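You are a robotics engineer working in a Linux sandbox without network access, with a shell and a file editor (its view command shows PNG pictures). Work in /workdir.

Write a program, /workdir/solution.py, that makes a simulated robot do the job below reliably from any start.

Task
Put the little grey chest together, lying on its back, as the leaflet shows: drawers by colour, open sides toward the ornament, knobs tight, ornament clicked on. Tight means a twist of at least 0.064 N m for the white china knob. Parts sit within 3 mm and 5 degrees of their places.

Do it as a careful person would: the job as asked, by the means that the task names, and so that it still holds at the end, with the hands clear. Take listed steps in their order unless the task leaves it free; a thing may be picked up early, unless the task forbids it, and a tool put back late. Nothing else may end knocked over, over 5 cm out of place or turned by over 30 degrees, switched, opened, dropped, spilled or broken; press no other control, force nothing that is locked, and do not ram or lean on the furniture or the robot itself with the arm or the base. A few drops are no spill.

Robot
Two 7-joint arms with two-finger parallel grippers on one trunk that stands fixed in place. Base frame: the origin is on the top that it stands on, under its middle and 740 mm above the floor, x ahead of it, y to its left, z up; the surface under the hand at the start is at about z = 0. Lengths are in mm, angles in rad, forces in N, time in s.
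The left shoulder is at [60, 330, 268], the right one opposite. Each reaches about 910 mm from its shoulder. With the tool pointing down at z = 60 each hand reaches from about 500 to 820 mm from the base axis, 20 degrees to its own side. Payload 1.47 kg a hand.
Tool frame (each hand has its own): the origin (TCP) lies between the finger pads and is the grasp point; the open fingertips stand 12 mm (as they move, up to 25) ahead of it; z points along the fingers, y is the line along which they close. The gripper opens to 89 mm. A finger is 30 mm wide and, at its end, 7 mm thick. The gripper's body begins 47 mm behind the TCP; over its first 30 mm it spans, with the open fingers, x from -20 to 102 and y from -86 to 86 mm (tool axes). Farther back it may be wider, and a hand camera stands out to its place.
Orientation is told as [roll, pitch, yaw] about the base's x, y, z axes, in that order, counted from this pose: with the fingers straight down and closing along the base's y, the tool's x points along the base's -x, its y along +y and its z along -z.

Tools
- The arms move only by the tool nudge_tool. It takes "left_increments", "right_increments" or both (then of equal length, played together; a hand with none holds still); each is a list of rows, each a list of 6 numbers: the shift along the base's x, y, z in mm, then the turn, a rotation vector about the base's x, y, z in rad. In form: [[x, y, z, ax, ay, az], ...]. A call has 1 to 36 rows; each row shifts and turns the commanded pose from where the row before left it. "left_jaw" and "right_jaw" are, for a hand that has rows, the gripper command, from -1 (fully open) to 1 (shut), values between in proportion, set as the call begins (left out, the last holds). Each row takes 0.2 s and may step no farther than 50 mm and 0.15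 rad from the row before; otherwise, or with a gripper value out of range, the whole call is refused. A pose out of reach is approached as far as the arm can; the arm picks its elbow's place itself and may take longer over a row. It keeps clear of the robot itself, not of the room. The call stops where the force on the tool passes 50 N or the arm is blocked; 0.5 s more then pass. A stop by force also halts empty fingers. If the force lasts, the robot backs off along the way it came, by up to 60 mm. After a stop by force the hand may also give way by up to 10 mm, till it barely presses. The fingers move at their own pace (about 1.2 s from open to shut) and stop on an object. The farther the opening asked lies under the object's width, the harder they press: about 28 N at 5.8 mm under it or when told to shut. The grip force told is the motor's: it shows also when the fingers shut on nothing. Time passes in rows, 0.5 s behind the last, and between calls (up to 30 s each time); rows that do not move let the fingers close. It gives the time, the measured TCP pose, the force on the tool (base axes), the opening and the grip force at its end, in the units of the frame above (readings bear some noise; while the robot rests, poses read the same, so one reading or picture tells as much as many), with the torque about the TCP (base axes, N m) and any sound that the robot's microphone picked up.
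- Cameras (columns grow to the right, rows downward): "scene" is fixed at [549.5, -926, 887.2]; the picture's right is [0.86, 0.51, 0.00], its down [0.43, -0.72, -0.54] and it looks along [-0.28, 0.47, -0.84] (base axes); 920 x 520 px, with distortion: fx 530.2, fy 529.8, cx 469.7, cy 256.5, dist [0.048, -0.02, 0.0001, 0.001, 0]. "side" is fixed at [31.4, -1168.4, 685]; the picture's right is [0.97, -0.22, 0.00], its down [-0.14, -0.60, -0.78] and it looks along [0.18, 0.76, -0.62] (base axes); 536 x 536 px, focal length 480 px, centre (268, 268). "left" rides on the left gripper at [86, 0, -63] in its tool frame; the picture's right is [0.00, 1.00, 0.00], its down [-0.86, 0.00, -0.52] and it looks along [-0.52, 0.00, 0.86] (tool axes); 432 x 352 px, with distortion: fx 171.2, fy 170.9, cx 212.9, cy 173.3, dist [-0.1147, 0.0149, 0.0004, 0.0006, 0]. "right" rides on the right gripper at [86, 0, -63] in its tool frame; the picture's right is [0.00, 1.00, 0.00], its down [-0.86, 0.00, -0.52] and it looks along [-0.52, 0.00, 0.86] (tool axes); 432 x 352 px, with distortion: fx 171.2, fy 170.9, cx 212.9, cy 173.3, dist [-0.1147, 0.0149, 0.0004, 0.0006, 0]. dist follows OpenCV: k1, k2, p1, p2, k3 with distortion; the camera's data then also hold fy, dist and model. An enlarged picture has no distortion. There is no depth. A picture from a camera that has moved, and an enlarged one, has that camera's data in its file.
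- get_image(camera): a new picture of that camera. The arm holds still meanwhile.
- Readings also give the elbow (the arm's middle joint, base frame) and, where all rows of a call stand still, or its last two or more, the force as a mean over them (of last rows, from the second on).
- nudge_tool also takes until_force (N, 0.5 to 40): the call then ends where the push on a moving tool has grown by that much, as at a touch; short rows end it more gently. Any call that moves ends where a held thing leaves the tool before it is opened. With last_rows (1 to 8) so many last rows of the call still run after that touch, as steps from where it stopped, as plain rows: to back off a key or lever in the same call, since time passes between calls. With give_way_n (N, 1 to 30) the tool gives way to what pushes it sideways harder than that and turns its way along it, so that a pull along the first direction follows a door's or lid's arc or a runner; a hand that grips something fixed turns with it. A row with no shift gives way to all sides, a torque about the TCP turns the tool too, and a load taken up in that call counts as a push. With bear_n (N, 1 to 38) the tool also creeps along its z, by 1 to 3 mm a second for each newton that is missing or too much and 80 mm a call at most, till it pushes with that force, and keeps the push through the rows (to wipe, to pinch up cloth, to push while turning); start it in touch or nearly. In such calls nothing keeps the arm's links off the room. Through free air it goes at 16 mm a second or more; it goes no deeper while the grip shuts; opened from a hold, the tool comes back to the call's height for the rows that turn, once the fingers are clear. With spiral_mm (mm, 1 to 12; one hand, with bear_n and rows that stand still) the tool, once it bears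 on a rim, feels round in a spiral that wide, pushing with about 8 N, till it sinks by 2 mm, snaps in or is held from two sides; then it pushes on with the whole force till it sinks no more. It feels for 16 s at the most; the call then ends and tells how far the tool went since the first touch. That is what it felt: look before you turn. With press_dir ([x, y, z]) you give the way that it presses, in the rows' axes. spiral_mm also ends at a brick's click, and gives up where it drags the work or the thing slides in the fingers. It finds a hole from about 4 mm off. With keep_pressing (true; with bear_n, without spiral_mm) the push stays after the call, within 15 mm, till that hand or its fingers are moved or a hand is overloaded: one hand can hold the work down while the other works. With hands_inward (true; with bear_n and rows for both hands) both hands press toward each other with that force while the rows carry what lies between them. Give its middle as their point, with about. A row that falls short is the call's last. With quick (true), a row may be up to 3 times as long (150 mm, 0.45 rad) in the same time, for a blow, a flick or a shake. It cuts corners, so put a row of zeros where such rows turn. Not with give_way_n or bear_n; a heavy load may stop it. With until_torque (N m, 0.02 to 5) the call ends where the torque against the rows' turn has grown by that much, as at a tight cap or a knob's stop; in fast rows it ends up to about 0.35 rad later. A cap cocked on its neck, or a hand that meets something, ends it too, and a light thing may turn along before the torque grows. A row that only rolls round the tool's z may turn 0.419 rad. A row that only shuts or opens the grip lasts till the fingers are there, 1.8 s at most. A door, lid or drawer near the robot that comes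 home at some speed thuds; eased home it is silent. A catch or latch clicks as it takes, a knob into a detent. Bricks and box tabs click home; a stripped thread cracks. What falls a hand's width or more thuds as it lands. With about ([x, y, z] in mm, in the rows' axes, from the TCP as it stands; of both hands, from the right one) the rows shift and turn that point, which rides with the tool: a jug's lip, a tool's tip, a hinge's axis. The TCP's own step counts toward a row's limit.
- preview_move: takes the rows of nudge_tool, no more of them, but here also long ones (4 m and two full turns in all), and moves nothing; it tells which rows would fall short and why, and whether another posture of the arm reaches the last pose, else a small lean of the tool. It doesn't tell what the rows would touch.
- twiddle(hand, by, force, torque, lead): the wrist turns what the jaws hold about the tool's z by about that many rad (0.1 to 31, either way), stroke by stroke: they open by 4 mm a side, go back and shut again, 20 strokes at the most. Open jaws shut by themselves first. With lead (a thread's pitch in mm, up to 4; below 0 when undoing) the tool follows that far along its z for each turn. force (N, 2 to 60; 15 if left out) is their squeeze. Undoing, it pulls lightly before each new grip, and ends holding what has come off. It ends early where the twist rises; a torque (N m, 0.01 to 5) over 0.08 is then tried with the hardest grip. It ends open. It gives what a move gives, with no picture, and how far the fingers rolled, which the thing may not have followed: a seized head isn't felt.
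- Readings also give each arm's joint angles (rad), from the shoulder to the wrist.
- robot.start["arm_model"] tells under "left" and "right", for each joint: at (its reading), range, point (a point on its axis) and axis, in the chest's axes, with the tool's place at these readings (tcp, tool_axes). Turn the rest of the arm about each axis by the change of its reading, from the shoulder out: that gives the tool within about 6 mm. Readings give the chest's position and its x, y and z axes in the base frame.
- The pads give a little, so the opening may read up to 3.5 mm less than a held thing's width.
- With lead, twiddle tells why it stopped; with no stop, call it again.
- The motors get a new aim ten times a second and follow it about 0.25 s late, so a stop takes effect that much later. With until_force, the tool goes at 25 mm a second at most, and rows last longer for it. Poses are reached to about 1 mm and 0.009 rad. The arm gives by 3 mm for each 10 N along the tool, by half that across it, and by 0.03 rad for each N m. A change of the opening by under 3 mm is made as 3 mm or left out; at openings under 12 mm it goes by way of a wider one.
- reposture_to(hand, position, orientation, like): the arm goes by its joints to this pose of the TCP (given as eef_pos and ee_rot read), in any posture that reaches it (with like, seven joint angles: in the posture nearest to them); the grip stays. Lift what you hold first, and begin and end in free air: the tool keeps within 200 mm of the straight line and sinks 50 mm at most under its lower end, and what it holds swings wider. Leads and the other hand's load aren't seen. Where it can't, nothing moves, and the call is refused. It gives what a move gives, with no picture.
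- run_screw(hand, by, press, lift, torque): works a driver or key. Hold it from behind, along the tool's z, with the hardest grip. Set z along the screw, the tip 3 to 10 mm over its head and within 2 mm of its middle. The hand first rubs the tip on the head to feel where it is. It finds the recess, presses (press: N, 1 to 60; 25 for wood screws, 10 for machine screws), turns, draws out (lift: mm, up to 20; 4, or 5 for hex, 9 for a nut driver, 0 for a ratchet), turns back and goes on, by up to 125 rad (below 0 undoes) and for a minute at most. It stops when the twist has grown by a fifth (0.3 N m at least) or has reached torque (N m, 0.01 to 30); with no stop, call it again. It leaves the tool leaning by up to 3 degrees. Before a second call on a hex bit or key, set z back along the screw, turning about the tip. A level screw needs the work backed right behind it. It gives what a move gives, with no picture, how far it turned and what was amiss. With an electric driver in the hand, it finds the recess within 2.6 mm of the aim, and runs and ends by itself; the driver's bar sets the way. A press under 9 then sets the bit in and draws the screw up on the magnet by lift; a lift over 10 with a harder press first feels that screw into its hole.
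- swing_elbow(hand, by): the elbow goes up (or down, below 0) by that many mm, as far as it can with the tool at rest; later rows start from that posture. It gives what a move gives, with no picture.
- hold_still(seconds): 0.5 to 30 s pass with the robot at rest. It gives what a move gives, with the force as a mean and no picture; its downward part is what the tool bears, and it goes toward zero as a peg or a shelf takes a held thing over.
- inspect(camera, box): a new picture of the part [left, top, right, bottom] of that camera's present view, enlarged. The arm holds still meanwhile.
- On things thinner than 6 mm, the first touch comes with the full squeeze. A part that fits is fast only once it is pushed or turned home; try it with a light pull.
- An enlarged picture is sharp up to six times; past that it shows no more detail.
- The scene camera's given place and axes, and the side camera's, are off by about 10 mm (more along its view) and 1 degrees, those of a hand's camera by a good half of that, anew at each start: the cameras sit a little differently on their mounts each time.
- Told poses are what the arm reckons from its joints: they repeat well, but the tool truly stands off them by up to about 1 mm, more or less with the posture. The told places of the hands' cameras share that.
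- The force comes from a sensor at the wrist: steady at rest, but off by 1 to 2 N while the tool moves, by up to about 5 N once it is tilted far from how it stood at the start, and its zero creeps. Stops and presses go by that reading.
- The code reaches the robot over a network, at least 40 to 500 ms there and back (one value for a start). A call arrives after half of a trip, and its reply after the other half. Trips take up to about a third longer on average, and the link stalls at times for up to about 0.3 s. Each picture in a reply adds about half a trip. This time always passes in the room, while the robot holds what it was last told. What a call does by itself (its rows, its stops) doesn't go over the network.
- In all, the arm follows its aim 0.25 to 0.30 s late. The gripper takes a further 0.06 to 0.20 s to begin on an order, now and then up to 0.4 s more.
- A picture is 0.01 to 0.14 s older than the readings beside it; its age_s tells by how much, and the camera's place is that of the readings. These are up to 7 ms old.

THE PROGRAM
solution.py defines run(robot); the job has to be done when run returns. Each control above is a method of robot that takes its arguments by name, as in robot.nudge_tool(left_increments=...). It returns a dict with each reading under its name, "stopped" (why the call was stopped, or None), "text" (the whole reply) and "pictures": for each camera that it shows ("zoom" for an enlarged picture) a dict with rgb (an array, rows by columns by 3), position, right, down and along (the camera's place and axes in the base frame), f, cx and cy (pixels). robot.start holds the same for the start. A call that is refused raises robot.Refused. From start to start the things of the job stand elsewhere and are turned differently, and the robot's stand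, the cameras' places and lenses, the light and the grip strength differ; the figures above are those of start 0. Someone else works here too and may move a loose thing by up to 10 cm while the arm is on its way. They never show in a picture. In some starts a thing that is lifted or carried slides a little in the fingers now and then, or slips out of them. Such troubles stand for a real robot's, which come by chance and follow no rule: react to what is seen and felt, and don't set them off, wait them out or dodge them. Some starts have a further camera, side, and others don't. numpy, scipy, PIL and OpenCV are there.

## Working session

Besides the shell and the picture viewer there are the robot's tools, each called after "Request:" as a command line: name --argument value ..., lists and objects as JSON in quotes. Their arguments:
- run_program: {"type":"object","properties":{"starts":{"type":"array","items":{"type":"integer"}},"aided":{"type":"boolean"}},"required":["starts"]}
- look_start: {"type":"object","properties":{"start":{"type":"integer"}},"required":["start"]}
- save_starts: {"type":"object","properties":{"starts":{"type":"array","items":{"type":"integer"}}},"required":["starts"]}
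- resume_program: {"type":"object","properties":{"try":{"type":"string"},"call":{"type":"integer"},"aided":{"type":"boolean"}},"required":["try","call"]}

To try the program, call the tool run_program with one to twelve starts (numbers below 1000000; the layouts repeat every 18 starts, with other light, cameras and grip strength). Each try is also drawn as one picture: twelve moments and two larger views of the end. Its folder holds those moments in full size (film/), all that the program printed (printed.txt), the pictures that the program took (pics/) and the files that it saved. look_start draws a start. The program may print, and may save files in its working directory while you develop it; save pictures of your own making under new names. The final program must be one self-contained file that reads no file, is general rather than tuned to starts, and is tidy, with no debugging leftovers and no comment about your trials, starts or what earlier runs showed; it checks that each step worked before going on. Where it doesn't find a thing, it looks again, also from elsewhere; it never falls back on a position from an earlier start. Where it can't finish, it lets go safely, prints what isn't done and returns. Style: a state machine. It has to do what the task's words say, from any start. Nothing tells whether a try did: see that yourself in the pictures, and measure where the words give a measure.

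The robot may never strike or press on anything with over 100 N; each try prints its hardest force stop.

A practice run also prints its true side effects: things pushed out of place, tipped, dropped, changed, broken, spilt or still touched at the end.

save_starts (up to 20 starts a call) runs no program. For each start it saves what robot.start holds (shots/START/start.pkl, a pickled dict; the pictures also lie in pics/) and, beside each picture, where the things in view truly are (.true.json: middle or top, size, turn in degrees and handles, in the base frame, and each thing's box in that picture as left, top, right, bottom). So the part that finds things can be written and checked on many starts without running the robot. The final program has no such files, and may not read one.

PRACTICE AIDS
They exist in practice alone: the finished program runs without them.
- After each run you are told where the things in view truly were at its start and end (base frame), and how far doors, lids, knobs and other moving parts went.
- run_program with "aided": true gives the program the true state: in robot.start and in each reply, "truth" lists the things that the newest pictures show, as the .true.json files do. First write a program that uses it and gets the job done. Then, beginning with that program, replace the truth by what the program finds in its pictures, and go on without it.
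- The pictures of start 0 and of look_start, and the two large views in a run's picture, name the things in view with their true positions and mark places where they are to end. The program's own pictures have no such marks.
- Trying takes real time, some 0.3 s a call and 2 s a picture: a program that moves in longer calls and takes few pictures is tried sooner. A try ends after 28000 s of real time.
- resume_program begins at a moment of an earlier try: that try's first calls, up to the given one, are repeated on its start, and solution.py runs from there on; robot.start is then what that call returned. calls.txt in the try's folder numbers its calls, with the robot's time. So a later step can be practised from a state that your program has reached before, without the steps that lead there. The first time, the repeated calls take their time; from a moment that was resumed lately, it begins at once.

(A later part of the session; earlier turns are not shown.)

```bash
cd /workdir && wc -l src/* && cat src/00_head.py src/10_geom.py src/15_shapes.py src/20_arm.py src/25_room.py
```

```text
    15 src/00_head.py
    89 src/10_geom.py
   191 src/15_shapes.py
   223 src/20_arm.py
   132 src/25_room.py
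    57 src/30_view.py
    95 src/32_find.py
   186 src/35_fit.py
    88 src/37_tumbled.py
   145 src/40_bench.py
   177 src/50_plan.py
   131 src/55_crew.py
   493 src/60_job.py
  2022 total
"""Puts the little grey chest together as its leaflet shows.

Lengths are in mm, angles in rad, forces in N; poses are 4 x 4 matrices in the base frame.
"""

import itertools
import math
from contextlib import contextmanager, suppress
from dataclasses import dataclass, field, replace
from enum import Enum, auto

import cv2
import numpy as np
from scipy import ndimage
from scipy.spatial.transform import Rotation


# ---------------------------------------------------------------- geometry

X, Y, Z = np.eye(3)


def turn(vector):
    """The rotation matrix of a rotation vector."""
    return cv2.Rodrigues(np.asarray(vector, float))[0]


def turn_of(matrix):
    """The rotation vector of a rotation matrix."""
    return Rotation.from_matrix(matrix).as_rotvec()


def frame(place=(0, 0, 0), rotation=None):
    pose = np.eye(4)
    pose[:3, 3] = place
    if rotation is not None:
        pose[:3, :3] = rotation
    return pose


def flat(x, y, z, yaw):
    """A level pose."""
    return frame((x, y, z), turn(Z * yaw))


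def inverse(pose):
    return frame(-pose[:3, :3].T @ pose[:3, 3], pose[:3, :3].T)


def put(pose, points):
    return np.asarray(points, float) @ pose[:3, :3].T + pose[:3, 3]


def shifted(pose, by):
    return frame(pose[:3, 3] + by, pose[:3, :3])


def yaw_of(pose):
    return math.atan2(pose[1, 0], pose[0, 0])


def wrap(angle):
    return (angle + math.pi) % math.tau - math.pi


def norm(vector):
    return float(np.linalg.norm(vector))


def heading(angle):
    return np.array([math.cos(angle), math.sin(angle), 0.0])


def bearing(vector):
    return math.atan2(vector[1], vector[0])


def pointing_down(place, camera_side, lean=0.0):
    """A tool pose; a positive lean tips the hand's body toward its camera's side."""
    return frame(place, turn(Z * camera_side) @ turn(Y * lean) @ np.diag([1.0, -1.0, -1.0]))


def difference(goal, pose):
    """The shift and the turn, in base axes, that take a pose to a goal."""
    return np.r_[goal[:3, 3] - pose[:3, 3], turn_of(goal[:3, :3] @ pose[:3, :3].T)]


def changed(pose, change):
    """A pose after a shift and a turn in base axes."""
    return frame(pose[:3, 3] + change[:3], turn(change[3:]) @ pose[:3, :3])


def slid(pose, fitted):
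    """A pose that lies as it did, but at the place and heading of a fitted one."""
    return changed(pose, difference(fitted, pose) * [1, 1, 0, 0, 0, 1])


def apart(goal, pose, lever):
    """How far two poses differ, as seen from points `lever` mm round them."""
    return norm(difference(goal, pose) * [1, 1, 1, lever, lever, lever])


def unit(vectors):
    return vectors / np.maximum(np.linalg.norm(vectors, axis=-1, keepdims=True), 1e-9)


# ---------------------------------------------------------------- the parts and the leaflet's plan

@dataclass(eq=False)
class Shape:
    """A part's form, with its origin under its middle as it stands in the finished chest."""
    boxes: list                                   # (low, high) corners of its solid pieces
    lines: list = field(default_factory=list)     # the ends of its straight edges
    rounds: list = field(default_factory=list)    # points on its convex, round pieces

    def __post_init__(self):
        self.boxes = np.array(self.boxes, float)
        self.lines = np.array(self.lines, float).reshape(-1, 2, 3)
        self.low, self.high = self.boxes[:, 0].min(axis=0), self.boxes[:, 1].max(axis=0)
        self.middle, self.half = (self.low + self.high) / 2, (self.high - self.low) / 2
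        self.levers = np.hypot(np.roll(self.half, 1), np.roll(self.half, 2))    # its reach round each of its axes
        self.corners = self.surround(0)

    def surround(self, margin):
        """The corners of a box that stands off it by a margin."""
        return np.array(list(itertools.product(*zip(self.low - margin, self.high + margin))))

    def pieces(self):
        """The points that span each of its convex pieces."""
        return self.rounds + [np.array(list(itertools.product(*box.T))) for box in self.boxes if len(self.lines)]

    def balls(self):
        """Balls (x, y, z, radius) that fill the box round it."""
        grid = [np.linspace(low, high, 2 + int((high - low) / 18)) for low, high in zip(self.low, self.high)]
        return np.array([(*point, 8) for point in itertools.product(*grid)])

    def lying(self, up):
        """Its pose on the bench, its middle over the origin, with this direction of its own pointing up."""
        axis = np.cross(up, Z)
        rotation = turn(unit(axis if norm(axis) else X) * math.atan2(norm(axis), up[2]))
        foot = (np.vstack(self.pieces()) @ rotation[2]).min()
        return frame(np.r_[-(rotation @ self.middle)[:2], -foot], rotation)


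def chain(*points):
    return list(zip(points, points[1:]))


def mirrored(lines, axis=0):
    return lines + [np.array(line, float) * (1 - 2 * np.eye(3)[axis]) for line in lines]


def prism(outline, half):
    """The edges of a board with this (x, z) outline, which is mirrored in x."""
    face = chain(*[(x, half, z) for x, z in outline])
    return mirrored(mirrored(face, 1) + [((x, -half, z), (x, half, z)) for x, z in outline if x])


def lathe(profile, x=0.0, y=0.0):
    angles = np.arange(72) * math.tau / 72
    return np.array([(x + radius * math.cos(a), y + radius * math.sin(a), z) for z, radius in profile for a in angles])


RIM, FLOOR, FRONT = 71.0, 5.0, 75.0
PEGS = (32.0, 70.5)
CHEST = Shape(
    boxes=[((-104, -66, 0), (104, 86, FLOOR)), ((-104, -66, 0), (104, -53, RIM)), ((-104, 53, 0), (104, 86, RIM)),
           ((-104, -66, 0), (-93, 86, RIM)), ((93, -66, 0), (104, 86, RIM)), ((-111, 86, 0), (111, 94, 78))],
    lines=mirrored(
        mirrored(chain((0, 53, RIM), (28.5, 53, RIM), (28.5, 53, FLOOR))
                 + chain((35.5, 53, FLOOR), (35.5, 53, RIM), (93, 53, RIM), (93, 3.5, RIM), (93, 3.5, FLOOR)), 1)
        + chain((0, -66, RIM), (104, -66, RIM), (104, 86, RIM))
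        + chain((104, -66, RIM), (104, -66, 0), (104, 86, 0))),
    rounds=[lathe([(RIM, 2.5), (76.6, 2.5), (78, 1.1)], side * PEGS[0], PEGS[1]) for side in (-1, 1)])
LONG_DIVIDER = Shape(
    boxes=[((-95.25, -3, 0), (95.25, 3, 33)), ((-28.5, -3, 0), (28.5, 3, 66)),
           ((-95.25, -3, 0), (-35.5, 3, 66)), ((35.5, -3, 0), (95.25, 3, 66))],
    lines=prism([(0, 0), (95.25, 0), (95.25, 66), (35.5, 66), (35.5, 33), (28.5, 33), (28.5, 66), (0, 66)], 3))
SHORT_DIVIDER = Shape(
    boxes=[((-55.25, -3, 33), (55.25, 3, 66)), ((-55.25, -3, 0), (-3.5, 3, 66)), ((3.5, -3, 0), (55.25, 3, 66))],
    lines=prism([(0, 33), (3.5, 33), (3.5, 0), (55.25, 0), (55.25, 66), (0, 66)], 3))
DRAWER = Shape(
    boxes=[((-28.25, -24.25, 62), (28.25, 24.25, 70)), ((-28.25, -24.25, 0), (28.25, 21.25, 62))],
    lines=mirrored(
        chain((0, -24.25, 70), (28.25, -24.25, 70), (28.25, 24.25, 70), (0, 24.25, 70))
        + chain((28.25, 24.25, 70), (28.25, 24.25, 62), (0, 24.25, 62))
        + chain((28.25, -24.25, 70), (28.25, -24.25, 0), (28.25, 21.25, 0), (0, 21.25, 0))
        + chain((28.25, 21.25, 0), (28.25, 21.25, 62)) + chain((0, -24.25, 0), (28.25, -24.25, 0))
        + chain((0, 21.25, 4), (24.25, 21.25, 4), (24.25, 21.25, 62))),
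    rounds=[lathe([(70, 3), (78, 3), (79, 2)])])
KNOB = Shape(
    boxes=[((-12, -12, 0), (12, 12, 25))],
    rounds=[lathe([(13.5, 11.9), (21.9, 11.9), (23.7, 10.2), (25, 4)]), lathe([(22.2, 11.75)]),
            lathe([(0, 9.4), (4, 9.4)])])
RACK = Shape(boxes=[((-45, -56, 0), (45, 56, 24))], lines=prism([(0, 24), (45, 24)], 56))
ORNAMENT = Shape(
    boxes=[((-50, -11, 0), (50, 11, 11.5))],
    lines=prism([(0, 0), (50, 0), (50, 11.5), (0, 11.5)], 11))

# A colour is its (red over green, blue over green) logarithm, taken against the table's.
COLOURS = {"pink": (0.47, 0.19), "purple": (0.37, 0.53), "blue": (-0.32, 0.53), "teal": (-0.82, 0.04),
           "green": (-0.43, -0.50), "yellow": (0.20, -0.83), "wood": (0.27, -0.40), "gold": (0.22, -0.58)}


def joined(pieces):
    """One shape made of (shape, pose) pieces that stand square to each other."""
    return Shape(boxes=[np.sort(put(pose, box), axis=0) for shape, pose in pieces for box in shape.boxes],
                 lines=[put(pose, line) for shape, pose in pieces for line in shape.lines])


@dataclass(eq=False)
class Hold:
    """Where the pads pinch a part, the line along which they close, and how far apart they then are."""
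    centre: tuple
    across: np.ndarray
    width: float

    @property
    def opening(self):
        return self.width + 16


@dataclass(eq=False)
class Kind:
    """How parts of one kind lie, are held and go into the chest."""
    shape: Shape
    holds: list         # in which it can be put into its seat
    spare_holds: list   # in which it can only be moved about
    rests: list         # the ways it may lie: what points up, and how many quarter turns set it upright
    twins: tuple        # the turns about its z that leave it the same
    stands: float       # the height of its foot before it is first taken
    entry: float        # the height of its foot where it first meets its seat
    hover: float        # the gap above that from which the seat is sighted
    floor: float        # how low the fingertips may go over the chest
    home: float         # how deep it has to go before it is let go
    press: tuple        # the x on it and the fingers' opening at which its top is pressed and felt

    def all_rests(self):
        """Each pose in which it may lie: as it is supplied, and on the bare bench."""
        return [frame(Z * self.stands)] + [self.shape.lying(up) for up, _ in self.rests[not self.stands:]]

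    def nearest_rest(self, pose):
        """Of the ways it may lie, that nearest to a pose."""
        return max(self.rests, key=lambda rest: unit(rest[0]) @ pose[2, :3])

    def nearest_twin(self, pose, other):
        """Of the poses in which a part would look just as in this one, that nearest to another."""
        twins = [turn_of(pose[:3, :3].T @ other[:3, :3])[2]] if len(self.twins) > 2 else self.twins
        return min((pose @ flat(0, 0, 0, twin) for twin in twins), key=lambda twin: apart(twin, other, 100))


ENDS, ALL_ROUND = (0, math.pi), tuple(np.arange(12) * math.tau / 12)
BOARD_RESTS = [(Z, 0), (X, 1), (-X, 1), (Y, 2), (-Y, 2)]
LONG_DIVIDERS, SHORT_DIVIDERS = (
    Kind(shape, holds=[Hold((0, 0, 56), Y, 6)],
         spare_holds=[Hold((x, 0, z), *grip) for x in (-far, far) for z, grip in ((33, (Z, 66)), (45, (Y, 6)))],
         rests=BOARD_RESTS, twins=ENDS, stands=8, entry=RIM, hover=7, floor=RIM + 1.5, home=38, press=(press, 0))
    for shape, far, press in ((LONG_DIVIDER, 70, 0), (SHORT_DIVIDER, 38, 22)))
DRAWERS = Kind(
    DRAWER, holds=[Hold((0, 0, 62), X, 56.5)],
    spare_holds=[Hold((0, 0, 63), Y, 48.5), Hold((0, -2, 20), X, 56.5)],
    rests=[(Z, 0), (X, 1), (-X, 1), (Y, 1), (0.048 * Z - Y, 1), (0.37 * Y - Z, 2), (-0.37 * Y - Z, 2)],
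    twins=(0,), stands=0, entry=RIM, hover=9, floor=FRONT + 1.5, home=30, press=(0, 20))
KNOBS = Kind(
    KNOB, holds=[Hold((0, 0, 17), heading(angle), 24) for angle in ALL_ROUND[:6]],
    spare_holds=[Hold((0, 0, 13.5), heading(angle), 24) for angle in ALL_ROUND[:6]],
    rests=[(Z, 0), (X + 0.26 * Z, 1), (X, 1), (-Z, 2)],
    twins=ALL_ROUND, stands=0, entry=FRONT + 9, hover=17, floor=FRONT + 2, home=2.2, press=(0, 0))
ORNAMENTS = Kind(
    ORNAMENT, holds=[Hold((0, 0, 10), Y, 22)],
    spare_holds=[Hold((x, 0, z), *grip) for x in (-33, 33) for z, grip in ((6, (Z, 12)), (10, (Y, 22)))],
    rests=BOARD_RESTS, twins=ENDS, stands=0, entry=78, hover=9, floor=79, home=2.0, press=(0, 0))


@dataclass(eq=False)
class Part:
    name: str
    kind: Kind
    colour: str
    seat: np.ndarray            # its place in the chest's frame, whose y points to the ornament
    pose: np.ndarray = None     # where it was last seen
    seated: bool = False
    done: bool = False


def leaflet():
    """The parts, in the order of the leaflet's steps."""
    cells = {"green": (64, 28), "yellow": (0, 28), "pink": (-64, 28),
             "purple": (64, -28), "blue": (0, -28), "teal": (-64, -28)}
    return ([Part("long divider", LONG_DIVIDERS, "wood", flat(0, 0, FLOOR, 0))]
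            + [Part(f"{side} short divider", SHORT_DIVIDERS, "wood", flat(x, 0, FLOOR, math.pi / 2))
               for side, x in (("right", 32), ("left", -32))]
            + [Part(f"{colour} drawer", DRAWERS, colour, flat(*at, FLOOR, 0)) for colour, at in cells.items()]
            + [Part(f"{colour} drawer's knob", KNOBS, "white", flat(*at, FRONT, 0)) for colour, at in cells.items()]
            + [Part("ornament", ORNAMENTS, "gold", flat(0, PEGS[1], RIM, 0))])


# ---------------------------------------------------------------- the arms

class Setback(Exception):
    """A step did not work out; the message tells what was seen or felt."""


class Blocked(Setback):
    """An arm did not get where it was sent."""


class Lost(Setback):
    """A part is not where it was thought to be."""


class Cramped(Setback):
    """No hand has room to take a part where it lies."""


class ChestLost(Setback):
    """The chest is not where it was thought to be."""


def fingertips_ahead(width):
    """How far the fingertips stand ahead of the TCP; the fingers swing on 55 mm links."""
    return math.sqrt(55 ** 2 - (width / 2 - 8.9) ** 2) - 29.44


def hand_balls(width):
    """Balls (x, y, z, radius) in the tool frame that fill the hand and its camera."""
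    tip, half = fingertips_ahead(width), width / 2
    balls = [(86, 0, -69, 22), (62, 0, -98, 16), (0, 0, -78, 34), (0, 0, -115, 50), (0, 0, -170, 48)]
    for side in (-1, 1):
        for x in (-11.5, 0, 11.5):
            balls += [(x, side * (half + 3.5), tip - back, 3.5) for back in (3.5, 10)]
            balls += [(x * 0.8, side * (half + 5.5), tip - back, 5.5) for back in (19, 28)]
        balls += [(x, side * (half + 9), tip - 42, 10) for x in (-6, 6)]
        balls += [(0, side * (half + 14), tip - 58, 17), (0, side * (half / 2 + 42), -68, 21)]
    return np.array(balls)


def carried(pose, balls):
    return np.c_[put(pose, balls[:, :3]), balls[:, 3]]


def lowest(balls):
    return (balls[:, 2] - balls[:, 3]).min()


def between(start, end, count, radius):
    return np.c_[np.linspace(start, end, count), np.full(count, radius)]


class Arm:
    """One arm: its readings, its kinematics and its plain moves."""

    # The forearm's roll picks the posture; rolled over, the hand gets close to its own base.
    ROLLS = (0.0, 0.3, -0.3, 2.65, -2.65, 0.9, -0.9, 1.6, -1.6)

    def __init__(self, robot, name):
        self.robot, self.name, self.reply = robot, name, robot.start
        model = robot.start["arm_model"][name]
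< truncated lines 374-385 >
...      self.mount = np.eye(4)      # how its camera truly sits against the told pose
        self.view = None            # its camera's last whole picture
        self.load = None            # the part in its fingers
        self.taken = None           # that part's pose in the tool frame as it was taken
        self.held = None            # and as it was last measured
        self.gripped = 0.0          # the opening on that part
        self.way_in = None          # the Reach by which it came down to the bench

    def reading(self, what):
        return np.array(self.reply[f"{self.name}_{what}"], float)

    @property
    def pose(self):
        rotation = Rotation.from_euler("xyz", self.reading("ee_rot")).as_matrix()
        return frame(self.reading("eef_pos"), rotation * [-1, 1, -1])

    @property
    def joints(self):
        return self.reading("joint angles")

    @property
    def width(self):
        return float(self.reading("width"))

    def forward(self, joints):
        """The tool's pose and each joint's point and axis at these joint angles."""
        rotation, place, points, axes = np.eye(3), np.zeros(3), [], []
        for point, axis, angle in zip(self.points, self.axes, joints - self.rest):
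            points.append(rotation @ point + place)
            axes.append(rotation @ axis)
            rotation = rotation @ turn(axis * angle)
            place = points[-1] - rotation @ point
        return frame(place, rotation) @ self.tool, np.array(points), np.array(axes)

    def within_range(self, joints):
        return (joints > self.low + 0.03).all() and (joints < self.high - 0.03).all() and joints[3] > 0.35

    def solve(self, goal, roll, seed=None):
        """Joint angles for a tool pose with this roll of the forearm, or None."""
        fresh = seed is None
        if fresh:
            out = bearing(goal[:3, 3] - 150 * goal[:3, 2] - self.base) * self.axes[0, 2]
            swivel = -0.9 * np.sign(roll)
            rolled_over = (out - swivel, -0.4, swivel, 2.6, roll, -0.7, 0)
            seed = np.array(rolled_over if abs(roll) > 2 else (out, -0.1, 0, 2.0, roll, 1.0, 0), float)
            pose, _, axes = self.forward(seed)
            seed[6] += difference(goal, pose)[3:] @ axes[6]
        joints, free = np.array(seed), [0, 1, 2, 3, 5, 6]
        for _ in range(30):
            pose, points, axes = self.forward(joints)
            error = difference(goal, pose) * [1, 1, 1, 300, 300, 300]
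            if norm(error) < 0.3:
                joints[[0, 2, 6]] = wrap(joints[[0, 2, 6]]) if fresh else joints[[0, 2, 6]]
                return joints if self.within_range(joints) and abs(joints[2]) < 1.9 else None
            slope = np.hstack([np.cross(axes, pose[:3, 3] - points), axes * 300])[free]
            step = np.linalg.solve(slope @ slope.T + 25 * np.eye(6), slope @ error)
            joints[free] += step / max(1, 2 * abs(step).max())
        return None

    def links(self, joints):
        """Nine balls round the shoulder and the upper arm, then those round the forearm and the wrist."""
        pose, points, axes = self.forward(joints)
        up = 70 * unit(points[2] - points[1])
        return np.vstack([between(cheek, cheek + up, 2, 68) for cheek in points[1] + np.outer((-40, 40), axes[1])]
                         + [between(points[1], points[2], 5, 70), between(points[3], points[4], 6, 65),
                            between(points[5], pose[:3, 3] - 235 * pose[:3, 2], 2, 52)])

    def body(self):
        """Balls round all of the arm as it stands, but for its camera and the slit that it sees through."""
        hand = hand_balls(max(self.width, 20))[2:]
        return np.vstack([self.column, self.links(self.joints), carried(self.pose, hand)])

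    def load_balls(self):
        """Balls in the tool frame that fill what the fingers hold."""
        return carried(self.held, self.load.kind.shape.balls()) if self.load else np.zeros((0, 4))

    def call(self, control, expected=None, **arguments):
        """Calls one of the robot's controls and makes sure that the fingers still have their load."""
        self.reply = getattr(self.robot, control)(**arguments)
        if expected is None or self.reply["stopped"] or apart(expected, self.pose, 100) > 3:
            self.aim = self.pose
        else:
            self.aim = changed(expected, difference(self.pose, expected) * [0.4, 0.4, 0.4, 0.2, 0.2, 0.2])
        if self.load and self.width < self.gripped - 2.5:
            part, self.load = self.load, None
            part.pose = self.pose @ self.held
            raise Lost(f"the {part.name} left the fingers")
        return self.reply

    def rows(self, rows, opening=None, **options):
        """Plays rows of increments; an opening in mm, if given, is set as they begin."""
        options[f"{self.name}_increments"] = np.asarray(rows, float).tolist()
        if opening is not None:
            options[f"{self.name}_jaw"] = float(np.clip(1 - opening / 44.4, -1, 1))
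        return self.call("nudge_tool", changed(self.aim, np.sum(rows, axis=0)), **options)

    def step(self, change, pace=25.0, **options):
        """Shifts and turns the tool in even rows of at most `pace` mm; tells whether it went all the way."""
        count = math.ceil(max(norm(change[:3]) / pace, norm(change[3:]) / 0.12, 1))
        for first in range(0, count, 36):
            if self.rows([change / count] * min(count - first, 36), **options)["stopped"]:
                return False
        return True

    def move(self, goal, pace=25.0, **options):
        return self.step(difference(goal, self.aim), pace, **options)

    def sink_to(self, height, pace, **options):
        return self.step(np.r_[0, 0, height - self.aim[2, 3], 0, 0, 0], pace, **options)

    def go(self, goal, pace=25.0, **options):
        """A straight move that has to get there."""
        if not self.move(goal, pace, **options) or apart(goal, self.pose, 100) > 6:
            raise Blocked(f"the {self.name} hand fell short: {self.reply['stopped'] or 'out of reach'}")

    def settle(self, goal, points, within):
        """Sends the tool to a pose again and again, till these points on it stand right as seen from above."""
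        for _ in range(5):
            self.move(goal, 4)
            if np.linalg.norm((put(self.pose, points) - put(goal, points))[:, :2], axis=1).max() < within:
                return

    def set_opening(self, opening):
        self.rows([np.zeros(6)], opening)

    def legs(self, start, end):
        """Postures on the way to `end`, so close that between them the tool keeps near the straight line."""
        path = np.array([self.forward(joints)[0][:3, 3] for joints in np.linspace(start, end, 9)])
        astray = np.linalg.norm(path - np.linspace(path[0], path[-1], 9), axis=1).max()
        if astray < 170 and path[:, 2].min() > path[[0, -1], 2].min() - 35:
            return [end]
        return self.legs(start, (start + end) / 2) + self.legs((start + end) / 2, end)

    def reposture(self, end, last_pose=None, halvings=3):
        """Goes by the joints to a posture; `last_pose` is the tool's exact pose there, if that matters."""
        for joints in self.legs(self.joints, end):
            goal = last_pose if joints is end and last_pose is not None else self.forward(joints)[0]
            angles = Rotation.from_matrix(goal[:3, :3] * [-1, 1, -1]).as_euler("xyz")
            try:
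                self.call("reposture_to", goal, hand=self.name, position=goal[:3, 3].tolist(),
                          orientation=angles.tolist(), like=joints.tolist())
            except self.robot.Refused:
                note("   refused", halvings, self.joints.round(2), joints.round(2))  #DEV
                if not halvings:
                    raise
                self.reposture((self.joints + joints) / 2, None, halvings - 1)
                self.reposture(joints, goal, halvings - 1)
            if apart(goal, self.pose, 100) > 10:
                raise Blocked(f"the {self.name} arm stopped on its way: {self.reply['stopped']}")


# ---------------------------------------------------------------- room to move

TRAVEL = 240.0      # the TCP's height for crossing the bench
STAND_OFF = 85.0    # from this far back along the tool a thing is looked at and approached
BERTH = 20.0        # with less between its own parts, the robot may refuse a move

# Boxes as (pose, low, high): the walls, and the foot, plate and pole of the robot's mast.
FIXTURES = [(np.eye(4), (650, -2000, 0), (900, 2000, 2000)), (np.eye(4), (-2000, 900, 0), (2000, 1200, 2000)),
            (np.eye(4), (-46, -46, 0), (46, 46, 85)), (np.eye(4), (-120, -31, 83), (66, 31, 106)),
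            (frame((0, 0, 100), turn(Y * -0.2)), (-18, -18, 0), (18, 18, 900))]


def leaflet_gap(balls):
    """How far balls are from the strip along the wall where leaflets lean back on their stands."""
    x, y, z, radius = balls.T
    foot = np.interp(y, (-400, -320), (380, 470))
    return (np.maximum((foot - x) * 0.87 + z * 0.5, z - 280) - radius).min()


def ball_gap(balls, others):
    apart = np.linalg.norm(balls[:, None, :3] - others[None, :, :3], axis=2)
    return (apart - balls[:, None, 3] - others[None, :, 3]).min()


@dataclass
class Reach:
    """An arm's way down to a pose: high above the bench, then just short of the pose, then at it."""
    arm: Arm
    joints: np.ndarray      # the posture at `high`
    high: np.ndarray
    near: np.ndarray
    goal: np.ndarray
    merit: float


class Room:
    """What one arm has to keep clear of: the fixtures, these (shape, pose) things, itself and the other arm."""

    def __init__(self, arm, other, other_joints, things):
        self.arm, self.bases = arm, (arm.base, other.base)
        self.columns = np.vstack([arm.column, other.column]) + [0, 0, 0, 23]
        self.other = np.vstack([other.column, other.links(other_joints),
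                                carried(other.forward(other_joints)[0], hand_balls(89))])
        boxes = FIXTURES + [(pose, *box) for shape, pose in things for box in shape.boxes]
        self.frames = np.array([inverse(pose) for pose, _, _ in boxes])
        self.low, self.high = (np.array([box[k] for box in boxes], float)[:, None] for k in (1, 2))

    def gap(self, balls):
        local = balls[:, :3] @ self.frames[:, :3, :3].transpose(0, 2, 1) + self.frames[:, None, :3, 3]
        out = np.maximum(self.low - local, local - self.high)
        away = np.linalg.norm(np.maximum(out, 0), axis=2) + np.minimum(out.max(axis=2), 0)
        return (away - balls[:, 3]).min()

    def posture_gaps(self, joints, hand):
        """The gaps between the arm's links and things, the hand and its own arm, and the two arms."""
        links = self.arm.links(joints)
        return (min(self.gap(links), lowest(links)),
                min(ball_gap(hand, np.vstack([self.columns, links[:9]])), 250 * (3.1 - joints[3])),
                ball_gap(np.vstack([hand, links]), self.other))

    def overhead(self, pose):
        """The pose brought up to the height for crossing, and out from the arms' bases and the mast."""
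        place = pose[:3, 3] * [1, 1, 0]
        for base, least in ((self.bases[0], 210), (self.bases[1], 240), (np.zeros(3), 130)):
            place = base + unit(place - base) * max(norm(place - base), least)
        return frame(place + Z * max(pose[2, 3], TRAVEL), pose[:3, :3])

    def reach(self, goal, opening, beyond, rolls):
        """The way down to a pose and on through the poses `beyond` it, or None if there is none."""
        near = goal @ frame((0, 0, -STAND_OFF))
        high = self.overhead(near)
        poses = [high, frame((high + near)[:3, 3] / 2, goal[:3, :3]), near,
                 goal @ frame((0, 0, -55)), goal @ frame((0, 0, -25)), goal, *beyond]
        if max(norm(pose[:3, 3] - 220 * pose[:3, 2] - self.arm.points[1]) for pose in poses) > 800:
            return None
        hands = [carried(pose, hand_balls(opening)) for pose in poses]
        swept = np.vstack(hands)
        gap = self.gap(swept)
        if gap < 2 or lowest(swept) < 0.5 or ball_gap(swept, self.columns) < 0:
            return None
        for roll in rolls:
            postures, berth = [], BERTH
            for pose, hand in zip(poses, hands):
                joints = self.arm.solve(pose, roll, postures[-1] if postures else None)
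                gaps = [-1] if joints is None else self.posture_gaps(joints, hand)
                if min(gaps) < 0:
                    break
                postures.append(joints)
                berth = min(berth, *gaps)
            else:
                stretch = max(0.0, 1.1 - min(joints[3] for joints in postures))
                merit = (min(gap, 22) + 0.4 * min(leaflet_gap(swept), 15) + 1.5 * (berth - BERTH)
                         - 5 * abs(roll) - 25 * stretch)
                return Reach(self.arm, postures[0], high, near, goal, merit)
        return None

    def gaps(self, joints, balls):
        """In a posture for crossing: the gap to anything solid, and that to the leaflets' strip."""
        hand = carried(self.arm.forward(joints)[0], balls)
        links, own, other = self.posture_gaps(joints, hand)
        return np.array([min(self.gap(hand), links, own - BERTH, other - 2 * BERTH, lowest(hand) - 90), leaflet_gap(hand)])

    def drawn_in(self, joints):
        """A posture like this one with the hand higher and at an easy distance from its base."""
        pose = self.arm.forward(joints)[0]
        out = (pose[:3, 3] - self.arm.base) * [1, 1, 0]
        place = self.arm.base + unit(out) * np.clip(norm(out), 250, 330) + Z * 340
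        return self.arm.solve(frame(place, pose[:3, :3]), joints[4], joints)

    def ways(self, end, balls):
        """Lists of postures that take the arm, with these balls round its hand, safely to a posture."""
        start, chance = self.arm.joints, np.random.default_rng(0)
        least = np.minimum(np.minimum(self.gaps(start, balls), self.gaps(end, balls)) - 8, 12)

        def free(*way):
            if any(joints is None or not self.arm.within_range(joints) for joints in way[1:]):
                return False
            postures = [joints for a, b in chain(*way) for joints in np.linspace(a, b, 2 + int(abs(b - a).max() / 0.12))]
            return all((self.gaps(joints, balls) > least).all() for joints in chance.permutation(postures))

        first, last = self.drawn_in(start), self.drawn_in(end)
        yield from (way + [end] for way in ([], [first], [last], [first, last]) if free(start, *way, end))
        branches = [[start]]
        for count in range(1200):
            branch = branches[chance.integers(len(branches))] if count > 150 else branches[0]
            via = branch[-1] + chance.uniform(0, 0.8) * (end - branch[-1]) + chance.normal(0, 0.35, 7)
            if free(branch[-1], via):
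                branches += [branch + [via]] if len(branch) < 3 else []
                if free(via, end):
                    yield branch[1:] + [via, end]
```

```bash
cd /workdir && cat src/40_bench.py src/50_plan.py
```

```text
# ---------------------------------------------------------------- what is known of the bench

NEARLY = STANDING * [1, 1, 0.3, 0.5, 0.5, 0.4]          # for a thing that has been seen before
FIRM = STANDING * [0.15, 0.15, 0.5, 0.4, 0.4, 0.06]     # for a thing whose pose is all but known


def region_round(pose, reach):
    return np.clip(pose[:2, 3] + [[-reach], [reach]], *TABLE)


def nearest_views(views, shape, pose, count=3):
    middle = put(pose, [shape.middle])
    showing = [view for view in views if view.sees(middle, 12)[0]]
    return sorted(showing, key=lambda view: norm(view.pose[:3, 3] - middle[0]))[:count]


class Bench:
    """Where the chest and its parts were last seen."""

    def __init__(self, bases):
        self.bases = bases
        self.chest = None
        self.parts = leaflet()
        self.rack = None
        self.floor_plan = self.bare = None

    def assembly(self, without=None):
        return joined([(CHEST, np.eye(4))] + [(part.kind.shape, part.seat) for part in self.parts
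                                              if part.seated and part is not without])

    def loose(self, without=None):
        return [(RACK, self.rack)] * (self.rack is not None) + [
            (part.kind.shape, part.pose) for part in self.parts
            if not part.seated and part.pose is not None and part is not without]

    def things(self, without=None):
        return ([] if self.chest is None else [(self.assembly(without), self.chest)]) + self.loose(without)

    def find_chest(self, views, region=TABLE):
        """Looks for the chest in these views and tells whether it is there."""
        shape = self.assembly()
        found = Plan(views, RIM, region, 4).match(CHEST, np.eye(4), "grey", np.arange(0, math.tau, 0.08), 3)
        fits = [fit(nearest_views(views, shape, pose, 1), shape, pose, STANDING * [1.5, 1.5, 3, 1, 1, 0.5])
                for score, pose in found if score > 0.75 * found[0][0]]
        best = max(fits, key=lambda one: one.support, default=None)
        note("   chest", np.array([s for s, _ in found]), np.array([f.support for f in fits]))  #DEV
        if best and best.support > 0.5:
            self.chest = slid(np.eye(4), best.pose)
        return bool(best and best.support > 0.5)

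    def taken(self, place, part):
        """Whether a place lies within the outline of the chest, of another part or of an arm's base."""
        for shape, pose in self.things(part):
            local = put(inverse(pose), place)[:2]
            if shape is not RACK and (abs(local - shape.middle[:2]) < shape.half[:2] + 8).all():
                return True
        return any(norm((place - base)[:2]) < 80 for base in self.bases)

    def best_fit(self, part, views, guess, slack=STANDING):
        """Fits a part near a guess, trying each way round that looks alike from above."""
        upright, middle = guess[2, 2] > 0.99, frame(put(guess, part.kind.shape.middle))
        count = (4 if part.kind is DRAWERS else 1) if upright else 2
        guesses = [middle @ flat(0, 0, 0, k * math.tau / count) @ inverse(middle) @ guess for k in range(count)]
        slack = slack if upright else np.maximum(slack, [0, 0, 1.5, 0.04, 0.04, 0])
        fits = [(fit(views, part.kind.shape, pose, slack, self.things(part)), pose) for pose in guesses]
        best, pose = max(fits, key=lambda one: one[0].evidence)
        best.pose = slid(pose, best.pose)
        return best

    def candidates(self, part, views, region, rests, plans, if_taken):
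        """The places where these views may show a loose part in one of these rests, as (score, fit), the best first.

        `plans` stores the views' plans by their height. Where some other thing lies, a score is multiplied by `if_taken`.
        """
        kind, shape, found = part.kind, part.kind.shape, []
        for rest in rests:
            top = round(put(rest, np.vstack(shape.pieces()[kind is DRAWERS:]))[:, 2].max() - 3 * (kind is KNOBS))
            plans[top] = plans.get(top) or Plan(views, top, region)
            yaws = [0] if kind is KNOBS and abs(rest[2, 2]) > 0.99 else np.arange(0, math.pi, 4 / shape.high[0])
            for score, pose in plans[top].match(shape, rest, part.colour, yaws, 14):
                place = put(pose, shape.middle)
                score *= ramp(-norm(place - self.chest[:3, 3]), -1500, -450) * (if_taken if self.taken(place, part) else 1)
                found += [(score, pose, place)] if score > 0.4 else []
        found.sort(key=lambda one: -one[0])
        while found:
            alike = [one for one in found if norm((one[2] - found[0][2])[:2]) < 28]
            found = [one for one in found if not any(one is other for other in alike)]
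            fits = [self.best_fit(part, nearest_views(views, shape, pose), pose) for _, pose, _ in alike]
            note("   find", part.name, [(round(a[0], 2), round(f.support, 2), f.count, f.pose[2, :3].round(1).tolist()) for a, f in zip(alike, fits)])  #DEV
            yield alike[0][0], max(fits, key=lambda one: one.evidence + 0.06 * one.count * (one.pose[2, 2] > 0.99))

    def find(self, part, views, region, rests, plans):
        """Looks in these views for a loose part that lies in one of these rests, and tells whether it is there."""
        for score, best in self.candidates(part, views, region, rests, plans, 0):
            if best.support > max(0.3, 1.05 - score) and not self.taken(put(best.pose, part.kind.shape.middle), part):
                part.pose = best.pose
                return True
        return False

    def make_out(self, part, wide, close, guess):
        """Finds just how a part lies near a guess, from wide and enlarged views, and tells whether it is there."""
        kind, shape, others = part.kind, part.kind.shape, self.things(part)
        place = put(guess, shape.middle)
        if kind is KNOBS:
            guesses = [flat(*place[:2], 0, yaw) @ rest for rest in kind.all_rests()
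                       for yaw in ALL_ROUND[:1 if abs(rest[2, 2]) > 0.99 else 6]]
            fits = [self.best_fit(part, wide + close, pose, STANDING * [0.6, 0.6, 1, 1, 1, 1.5]) for pose in guesses]
            note("   knob", [(round(one.support, 2), round(one.evidence), one.pose[2, :3].round(1).tolist()) for one in sorted(fits, key=lambda one: -one.evidence)[:4]])  #DEV
            best = max(fits, key=lambda one: one.evidence)
        else:
            best = fit_anyhow(wide, close, shape, part.colour, guess, others)
            place, rest = put(best.pose, shape.middle), shape.lying(kind.nearest_rest(best.pose)[0])
            resting = slid(flat(*place[:2], 0, yaw_of(best.pose @ inverse(rest))) @ rest, best.pose)
            best.pose = resting if apart(resting, best.pose, 60) < 3 else best.pose
        twins = [thing for thing in others if thing[0] is shape]
        if best.support < 0.52 or inside(put(best.pose, shape.middle), twins, -2):
            return False
        part.pose = best.pose
        return True

    def find_all(self, views):
        """Finds the parts as they are supplied, the rack under the dividers, and where the bench is bare."""
        plans = {}
        for part in self.parts:
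            self.find(part, views, TABLE, part.kind.all_rests()[:1], plans)
        racked = [part.pose for part in self.parts if part.kind.stands and part.pose is not None]
        if len(racked) == 3:
            self.rack = flat(*np.mean(racked, axis=0)[:2, 3], 0, yaw_of(racked[0]))
        self.floor_plan = Plan(views, 0, TABLE, 5)
        bare = self.floor_plan.mean(lambda tones: likeness(tones, "table")) > 0.45
        self.bare = (ndimage.distance_transform_edt(bare) - ndimage.distance_transform_edt(~bare)) * self.floor_plan.cell
        self.floor_plan.layers = None  #DEV

    def openness(self, points):
        """How far round each point the bench was bare at first; below zero where something lay."""
        cells = (points[:, :2] - self.floor_plan.origin) / self.floor_plan.cell
        return ndimage.map_coordinates(self.bare, cells.T[::-1], order=1, mode="nearest")

    def free_spots(self):
        """The places that were bare for a good way round, those in easy reach first."""
        spots = self.floor_plan.places[::6, ::6][self.bare[::6, ::6] > 35]
        spots = spots[(abs(spots[:, 0] - 290) < 190) & (abs(spots[:, 1]) < 700)]
        return sorted(spots, key=lambda spot: norm(spot - [300, 0, 0]))


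# ---------------------------------------------------------------- choosing an arm and a grip

LEANS = (0, 0.3, -0.3, 0.55, -0.55, 0.8, -0.8, -1.05)
STEEPEST = (1.2, 1.65)      # the tool's greatest lean from straight down to take a part, and to put it down
DRAG = 40.0                 # how far a part is drawn over the bench at a time


def grips(pose, holds, leans=(0,)):
    """The ways to take a part that lies in this pose, as (hold, the tool's pose in the part's frame)."""
    for hold, side, lean in itertools.product(holds, (1, -1), leans):
        across = side * pose[:3, :3] @ hold.across
        if abs(across[2]) < 0.8:
            along = unit(across[2] * across - Z)
            pinch = frame(put(pose, hold.centre), np.c_[np.cross(across, along), across, along] @ turn(Y * -lean))
            yield hold, inverse(pose) @ pinch @ frame(Z * (6 - fingertips_ahead(hold.width)))


def lean_of(pose):
    return math.acos(np.clip(-pose[2, 2], -1, 1))


def short_of_bench(pose, hold):
    """By how much the tool has to stay above a pose for its shut fingers to be 1 mm clear of the bench."""
    return max(0.0, 1 - lowest(carried(pose, hand_balls(hold.width))))


def at_entry(part, seat, twin=0.0):
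    """A part's pose as it first meets a seat."""
    return seat @ flat(0, 0, part.kind.entry - part.seat[2, 3], twin)


@dataclass
class Errand:
    """How a part is to be taken, and where it is then put: into its seat or aside on the bench."""
    hold: Hold
    grip: np.ndarray
    pick: Reach
    place: Reach = None
    twin: float = 0.0
    aside: np.ndarray = None

    @property
    def merit(self):
        """Room at both ends counts for it; turning the joints, above all rolling the forearm over, against."""
        return self.pick.merit + self.place.merit - abs(self.pick.joints - self.place.joints) @ [1, 1, 1, 1, 8, 1, 1]


class Planner:
    """Finds errands that the arms have room for."""

    def __init__(self, arms, bench):
        self.arms, self.bench = arms, bench
        self.parked = {arm: arm.solve(pointing_down(arm.base + 500 * heading(2.3 * arm.side) + 330 * Z,
                                                    2.3 * arm.side), 0.0) for arm in arms}
        self.failed = []    # reaches that the arm could not follow

    def other(self, arm):
        return self.arms[arm is self.arms[0]]

    def room(self, arm, things):
        return Room(arm, self.other(arm), self.parked[self.other(arm)], things)

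    def reach(self, room, goal, opening, beyond=(), like=0.0, rolls=Arm.ROLLS):
        """Like Room.reach, but with the forearm's roll near `like`, and not in a way that has failed before."""
        nearby = [old for old in self.failed if old.arm is room.arm and apart(old.goal, goal, 0) < 25
                  and norm(old.goal[:3, 2] - goal[:3, 2]) < 0.2]
        rolls = [roll for roll in rolls[:5 if goal[2, 2] < -0.99 else None]
                 if sum(1 + (apart(old.goal, goal, 100) < 40) for old in nearby if abs(old.joints[4] - roll) < 1) < 2]
        reach = room.reach(goal, opening, beyond, sorted(rolls, key=lambda roll: abs(roll - like) > 2))
        if reach:
            reach.merit -= 15 * len(nearby)
        return reach

    def to_seat(self, part, errand, known=None):
        """The errand with the best way on into the part's seat, or None; `known` stores the ways by their turn."""
        room, like = self.room(errand.pick.arm, self.bench.loose(part)), errand.pick.joints[4]
        errands, known = [], {} if known is None else known
        rolls = Arm.ROLLS[:3 if part.kind is KNOBS else None]       # rolled over, the wrist has no room to screw
        for twin in part.kind.twins:
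            goal = at_entry(part, self.bench.chest @ part.seat, twin) @ errand.grip
            key = round(math.degrees(yaw_of(goal))) % 360, round(like)
            if key not in known:
                beyond = [shifted(goal, Z * max(part.seat[2, 3] - part.kind.entry, -55))]
                beyond += [beyond[0] @ flat(0, 0, 0, roll) for roll in (0.6, 1.2, 1.8, 2.5) if part.kind is KNOBS]
                known[key] = self.reach(room, goal, errand.hold.opening, beyond, like, rolls)
            errands += [replace(errand, place=known[key], twin=twin, aside=None)] if known[key] else []
        return max(errands, default=None, key=lambda one: one.merit)

    def straight(self, part, pose):
        """The best errand that takes a part from this pose right into its seat, or None."""
        errands = []
        for arm in self.arms:
            room, known = self.room(arm, self.bench.things(part)), {}
            for hold, grip in grips(np.eye(4), part.kind.holds):
                pick = lean_of(pose @ grip) < STEEPEST[0] and self.reach(room, pose @ grip, hold.opening)
                errands.append(pick and self.to_seat(part, Errand(hold, grip, pick), known))
        return max(filter(None, errands), default=None, key=lambda one: one.merit)

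    def takes(self, part, pose, left):
        """Grips in which a part can be turned from a pose to a rest with so many turns left, as (merit, errand, rest)."""
        kind = part.kind
        rests = [kind.shape.lying(up) for up, turns in kind.rests if turns == left]
        for arm in self.arms:
            room, itself = self.room(arm, self.bench.things(part)), self.room(arm, [(kind.shape, pose)])
            for (hold, deepest), rest in itertools.product(grips(pose, kind.holds + kind.spare_holds, LEANS), rests):
                leans = np.array([lean_of(pose @ deepest), lean_of(rest @ deepest)])
                if abs(rest[2, :3] @ hold.across) > 0.15 or (leans > STEEPEST).any():
                    continue
                for back in (0, 2, 3.5, 5.5):
                    grip = deepest @ frame(-Z * back)
                    hand, fall = carried(pose @ grip, hand_balls(hold.opening)), short_of_bench(rest @ grip, hold)
                    pick = (short_of_bench(pose @ grip, hold) < 1 and fall < 6 and itself.gap(hand) > 1
                            and self.reach(room, pose @ grip, hold.opening))
                    if pick:
                        clutter = np.clip(hand[:, 3] - self.bench.openness(hand), 0, 40) @ (hand[:, 2] < 120) / len(hand)
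                        cost = 8 * leans @ leans + back + 2 * fall + 8 * (hold in kind.spare_holds) + clutter
                        yield pick.merit - cost, Errand(hold, grip, pick), rest
                        break

    def to_bench(self, part, errand, rest):
        """The errand with a way on to a free spot, where the part can lie in this rest and be taken on from, or None."""
        bench, shape, turns = self.bench, part.kind.shape, part.kind.nearest_rest(rest)[1]
        room = self.room(errand.pick.arm, bench.things(part))
        spots = [spot for spot in bench.free_spots() if min(norm(spot - base) for base in room.bases) > 230
                 and room.gap(np.array([[*spot[:2], 30, 0]])) > 55]
        for spot in spots[:6] + spots[6:60:5]:
            errands = []
            for pose in (flat(*spot, yaw) @ rest for yaw in np.arange(8) * math.tau / 8):
                balls = carried(pose, shape.balls())
                if room.gap(balls) > 17 and bench.openness(balls).min() > 5:
                    goal = shifted(pose @ errand.grip, Z * short_of_bench(pose @ errand.grip, errand.hold))
                    place = self.reach(room, goal, errand.hold.opening, like=errand.pick.joints[4])
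                    errands += [replace(errand, place=place, aside=pose)] if place else []
            for best in sorted(errands, key=lambda one: -one.merit)[:3]:
                if (any(take[1].pick.merit > 5 for take in self.takes(part, best.aside, turns - 1)) if turns
                        else self.straight(part, best.aside)):
                    return best
        return None

    def by_way_of_bench(self, part, left):
        """The best errand that puts a part out in the open, in a rest with so many turns left, or None."""
        takes = sorted(self.takes(part, part.pose, left), key=lambda take: -take[0])
        return next(filter(None, (self.to_bench(part, errand, rest) for _, errand, rest in takes[:8])), None)

    def errand(self, part):
        """How to take a part to its seat or, failing that, as near to upright in the open as it can be brought."""
        errand = self.straight(part, part.pose)
        for left in range(3 if not errand else 1 if errand.pick.merit < 5 else 0):
            detour = self.by_way_of_bench(part, left)
            if detour and (not errand or detour.pick.merit > errand.pick.merit + 15):
                return detour
        if not errand:
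            self.failed.clear()
            raise Cramped(f"no hand has room to take the {part.name}")
        return errand

    def drags(self, part):
        """Ways to draw a part clear of its neighbours, the best first, as (the reach to just over its top, the shift)."""
        shape, pose, ways = part.kind.shape, part.pose, []
        axis = np.argmax(abs(pose[2, :3]) / shape.half)
        normal = pose[:3, axis] * np.sign(pose[2, axis])
        spot = put(pose, shape.middle) + normal * shape.half[axis]
        level = bearing(np.cross(normal, Z) if normal[2] < 0.97 else pose[:3, axis - 1])
        rooms = [self.room(arm, self.bench.things(part)) for arm in self.arms]
        for shift in (DRAG * heading(level + k * math.tau / 8) for k in range(8)):
            corners = put(pose, shape.corners) + shift
            gaps = [rooms[0].gap(np.r_[corner, 0][None]) for corner in corners]
            merit = (np.minimum(gaps, 40).mean() + np.clip(self.bench.openness(corners), -40, 40).mean() / 2
                     - 2 * abs(normal @ shift))
            goals = [pointing_down(spot + 16 * Z, level + side, lean) @ frame(-Z * fingertips_ahead(0))
                     for side, lean in itertools.product(np.arange(4) * math.tau / 4, (0, 0.5, -0.5))]
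            reaches = (self.reach(room, goal, 0, [shifted(goal, shift - 16 * Z)]) for goal in goals for room in rooms)
            best = max(filter(None, reaches), default=None, key=lambda reach: reach.merit - 20 * lean_of(reach.goal))
            ways += [(merit, best, shift)] if best else []
        return [way[1:] for way in sorted(ways, key=lambda way: -way[0])]
```

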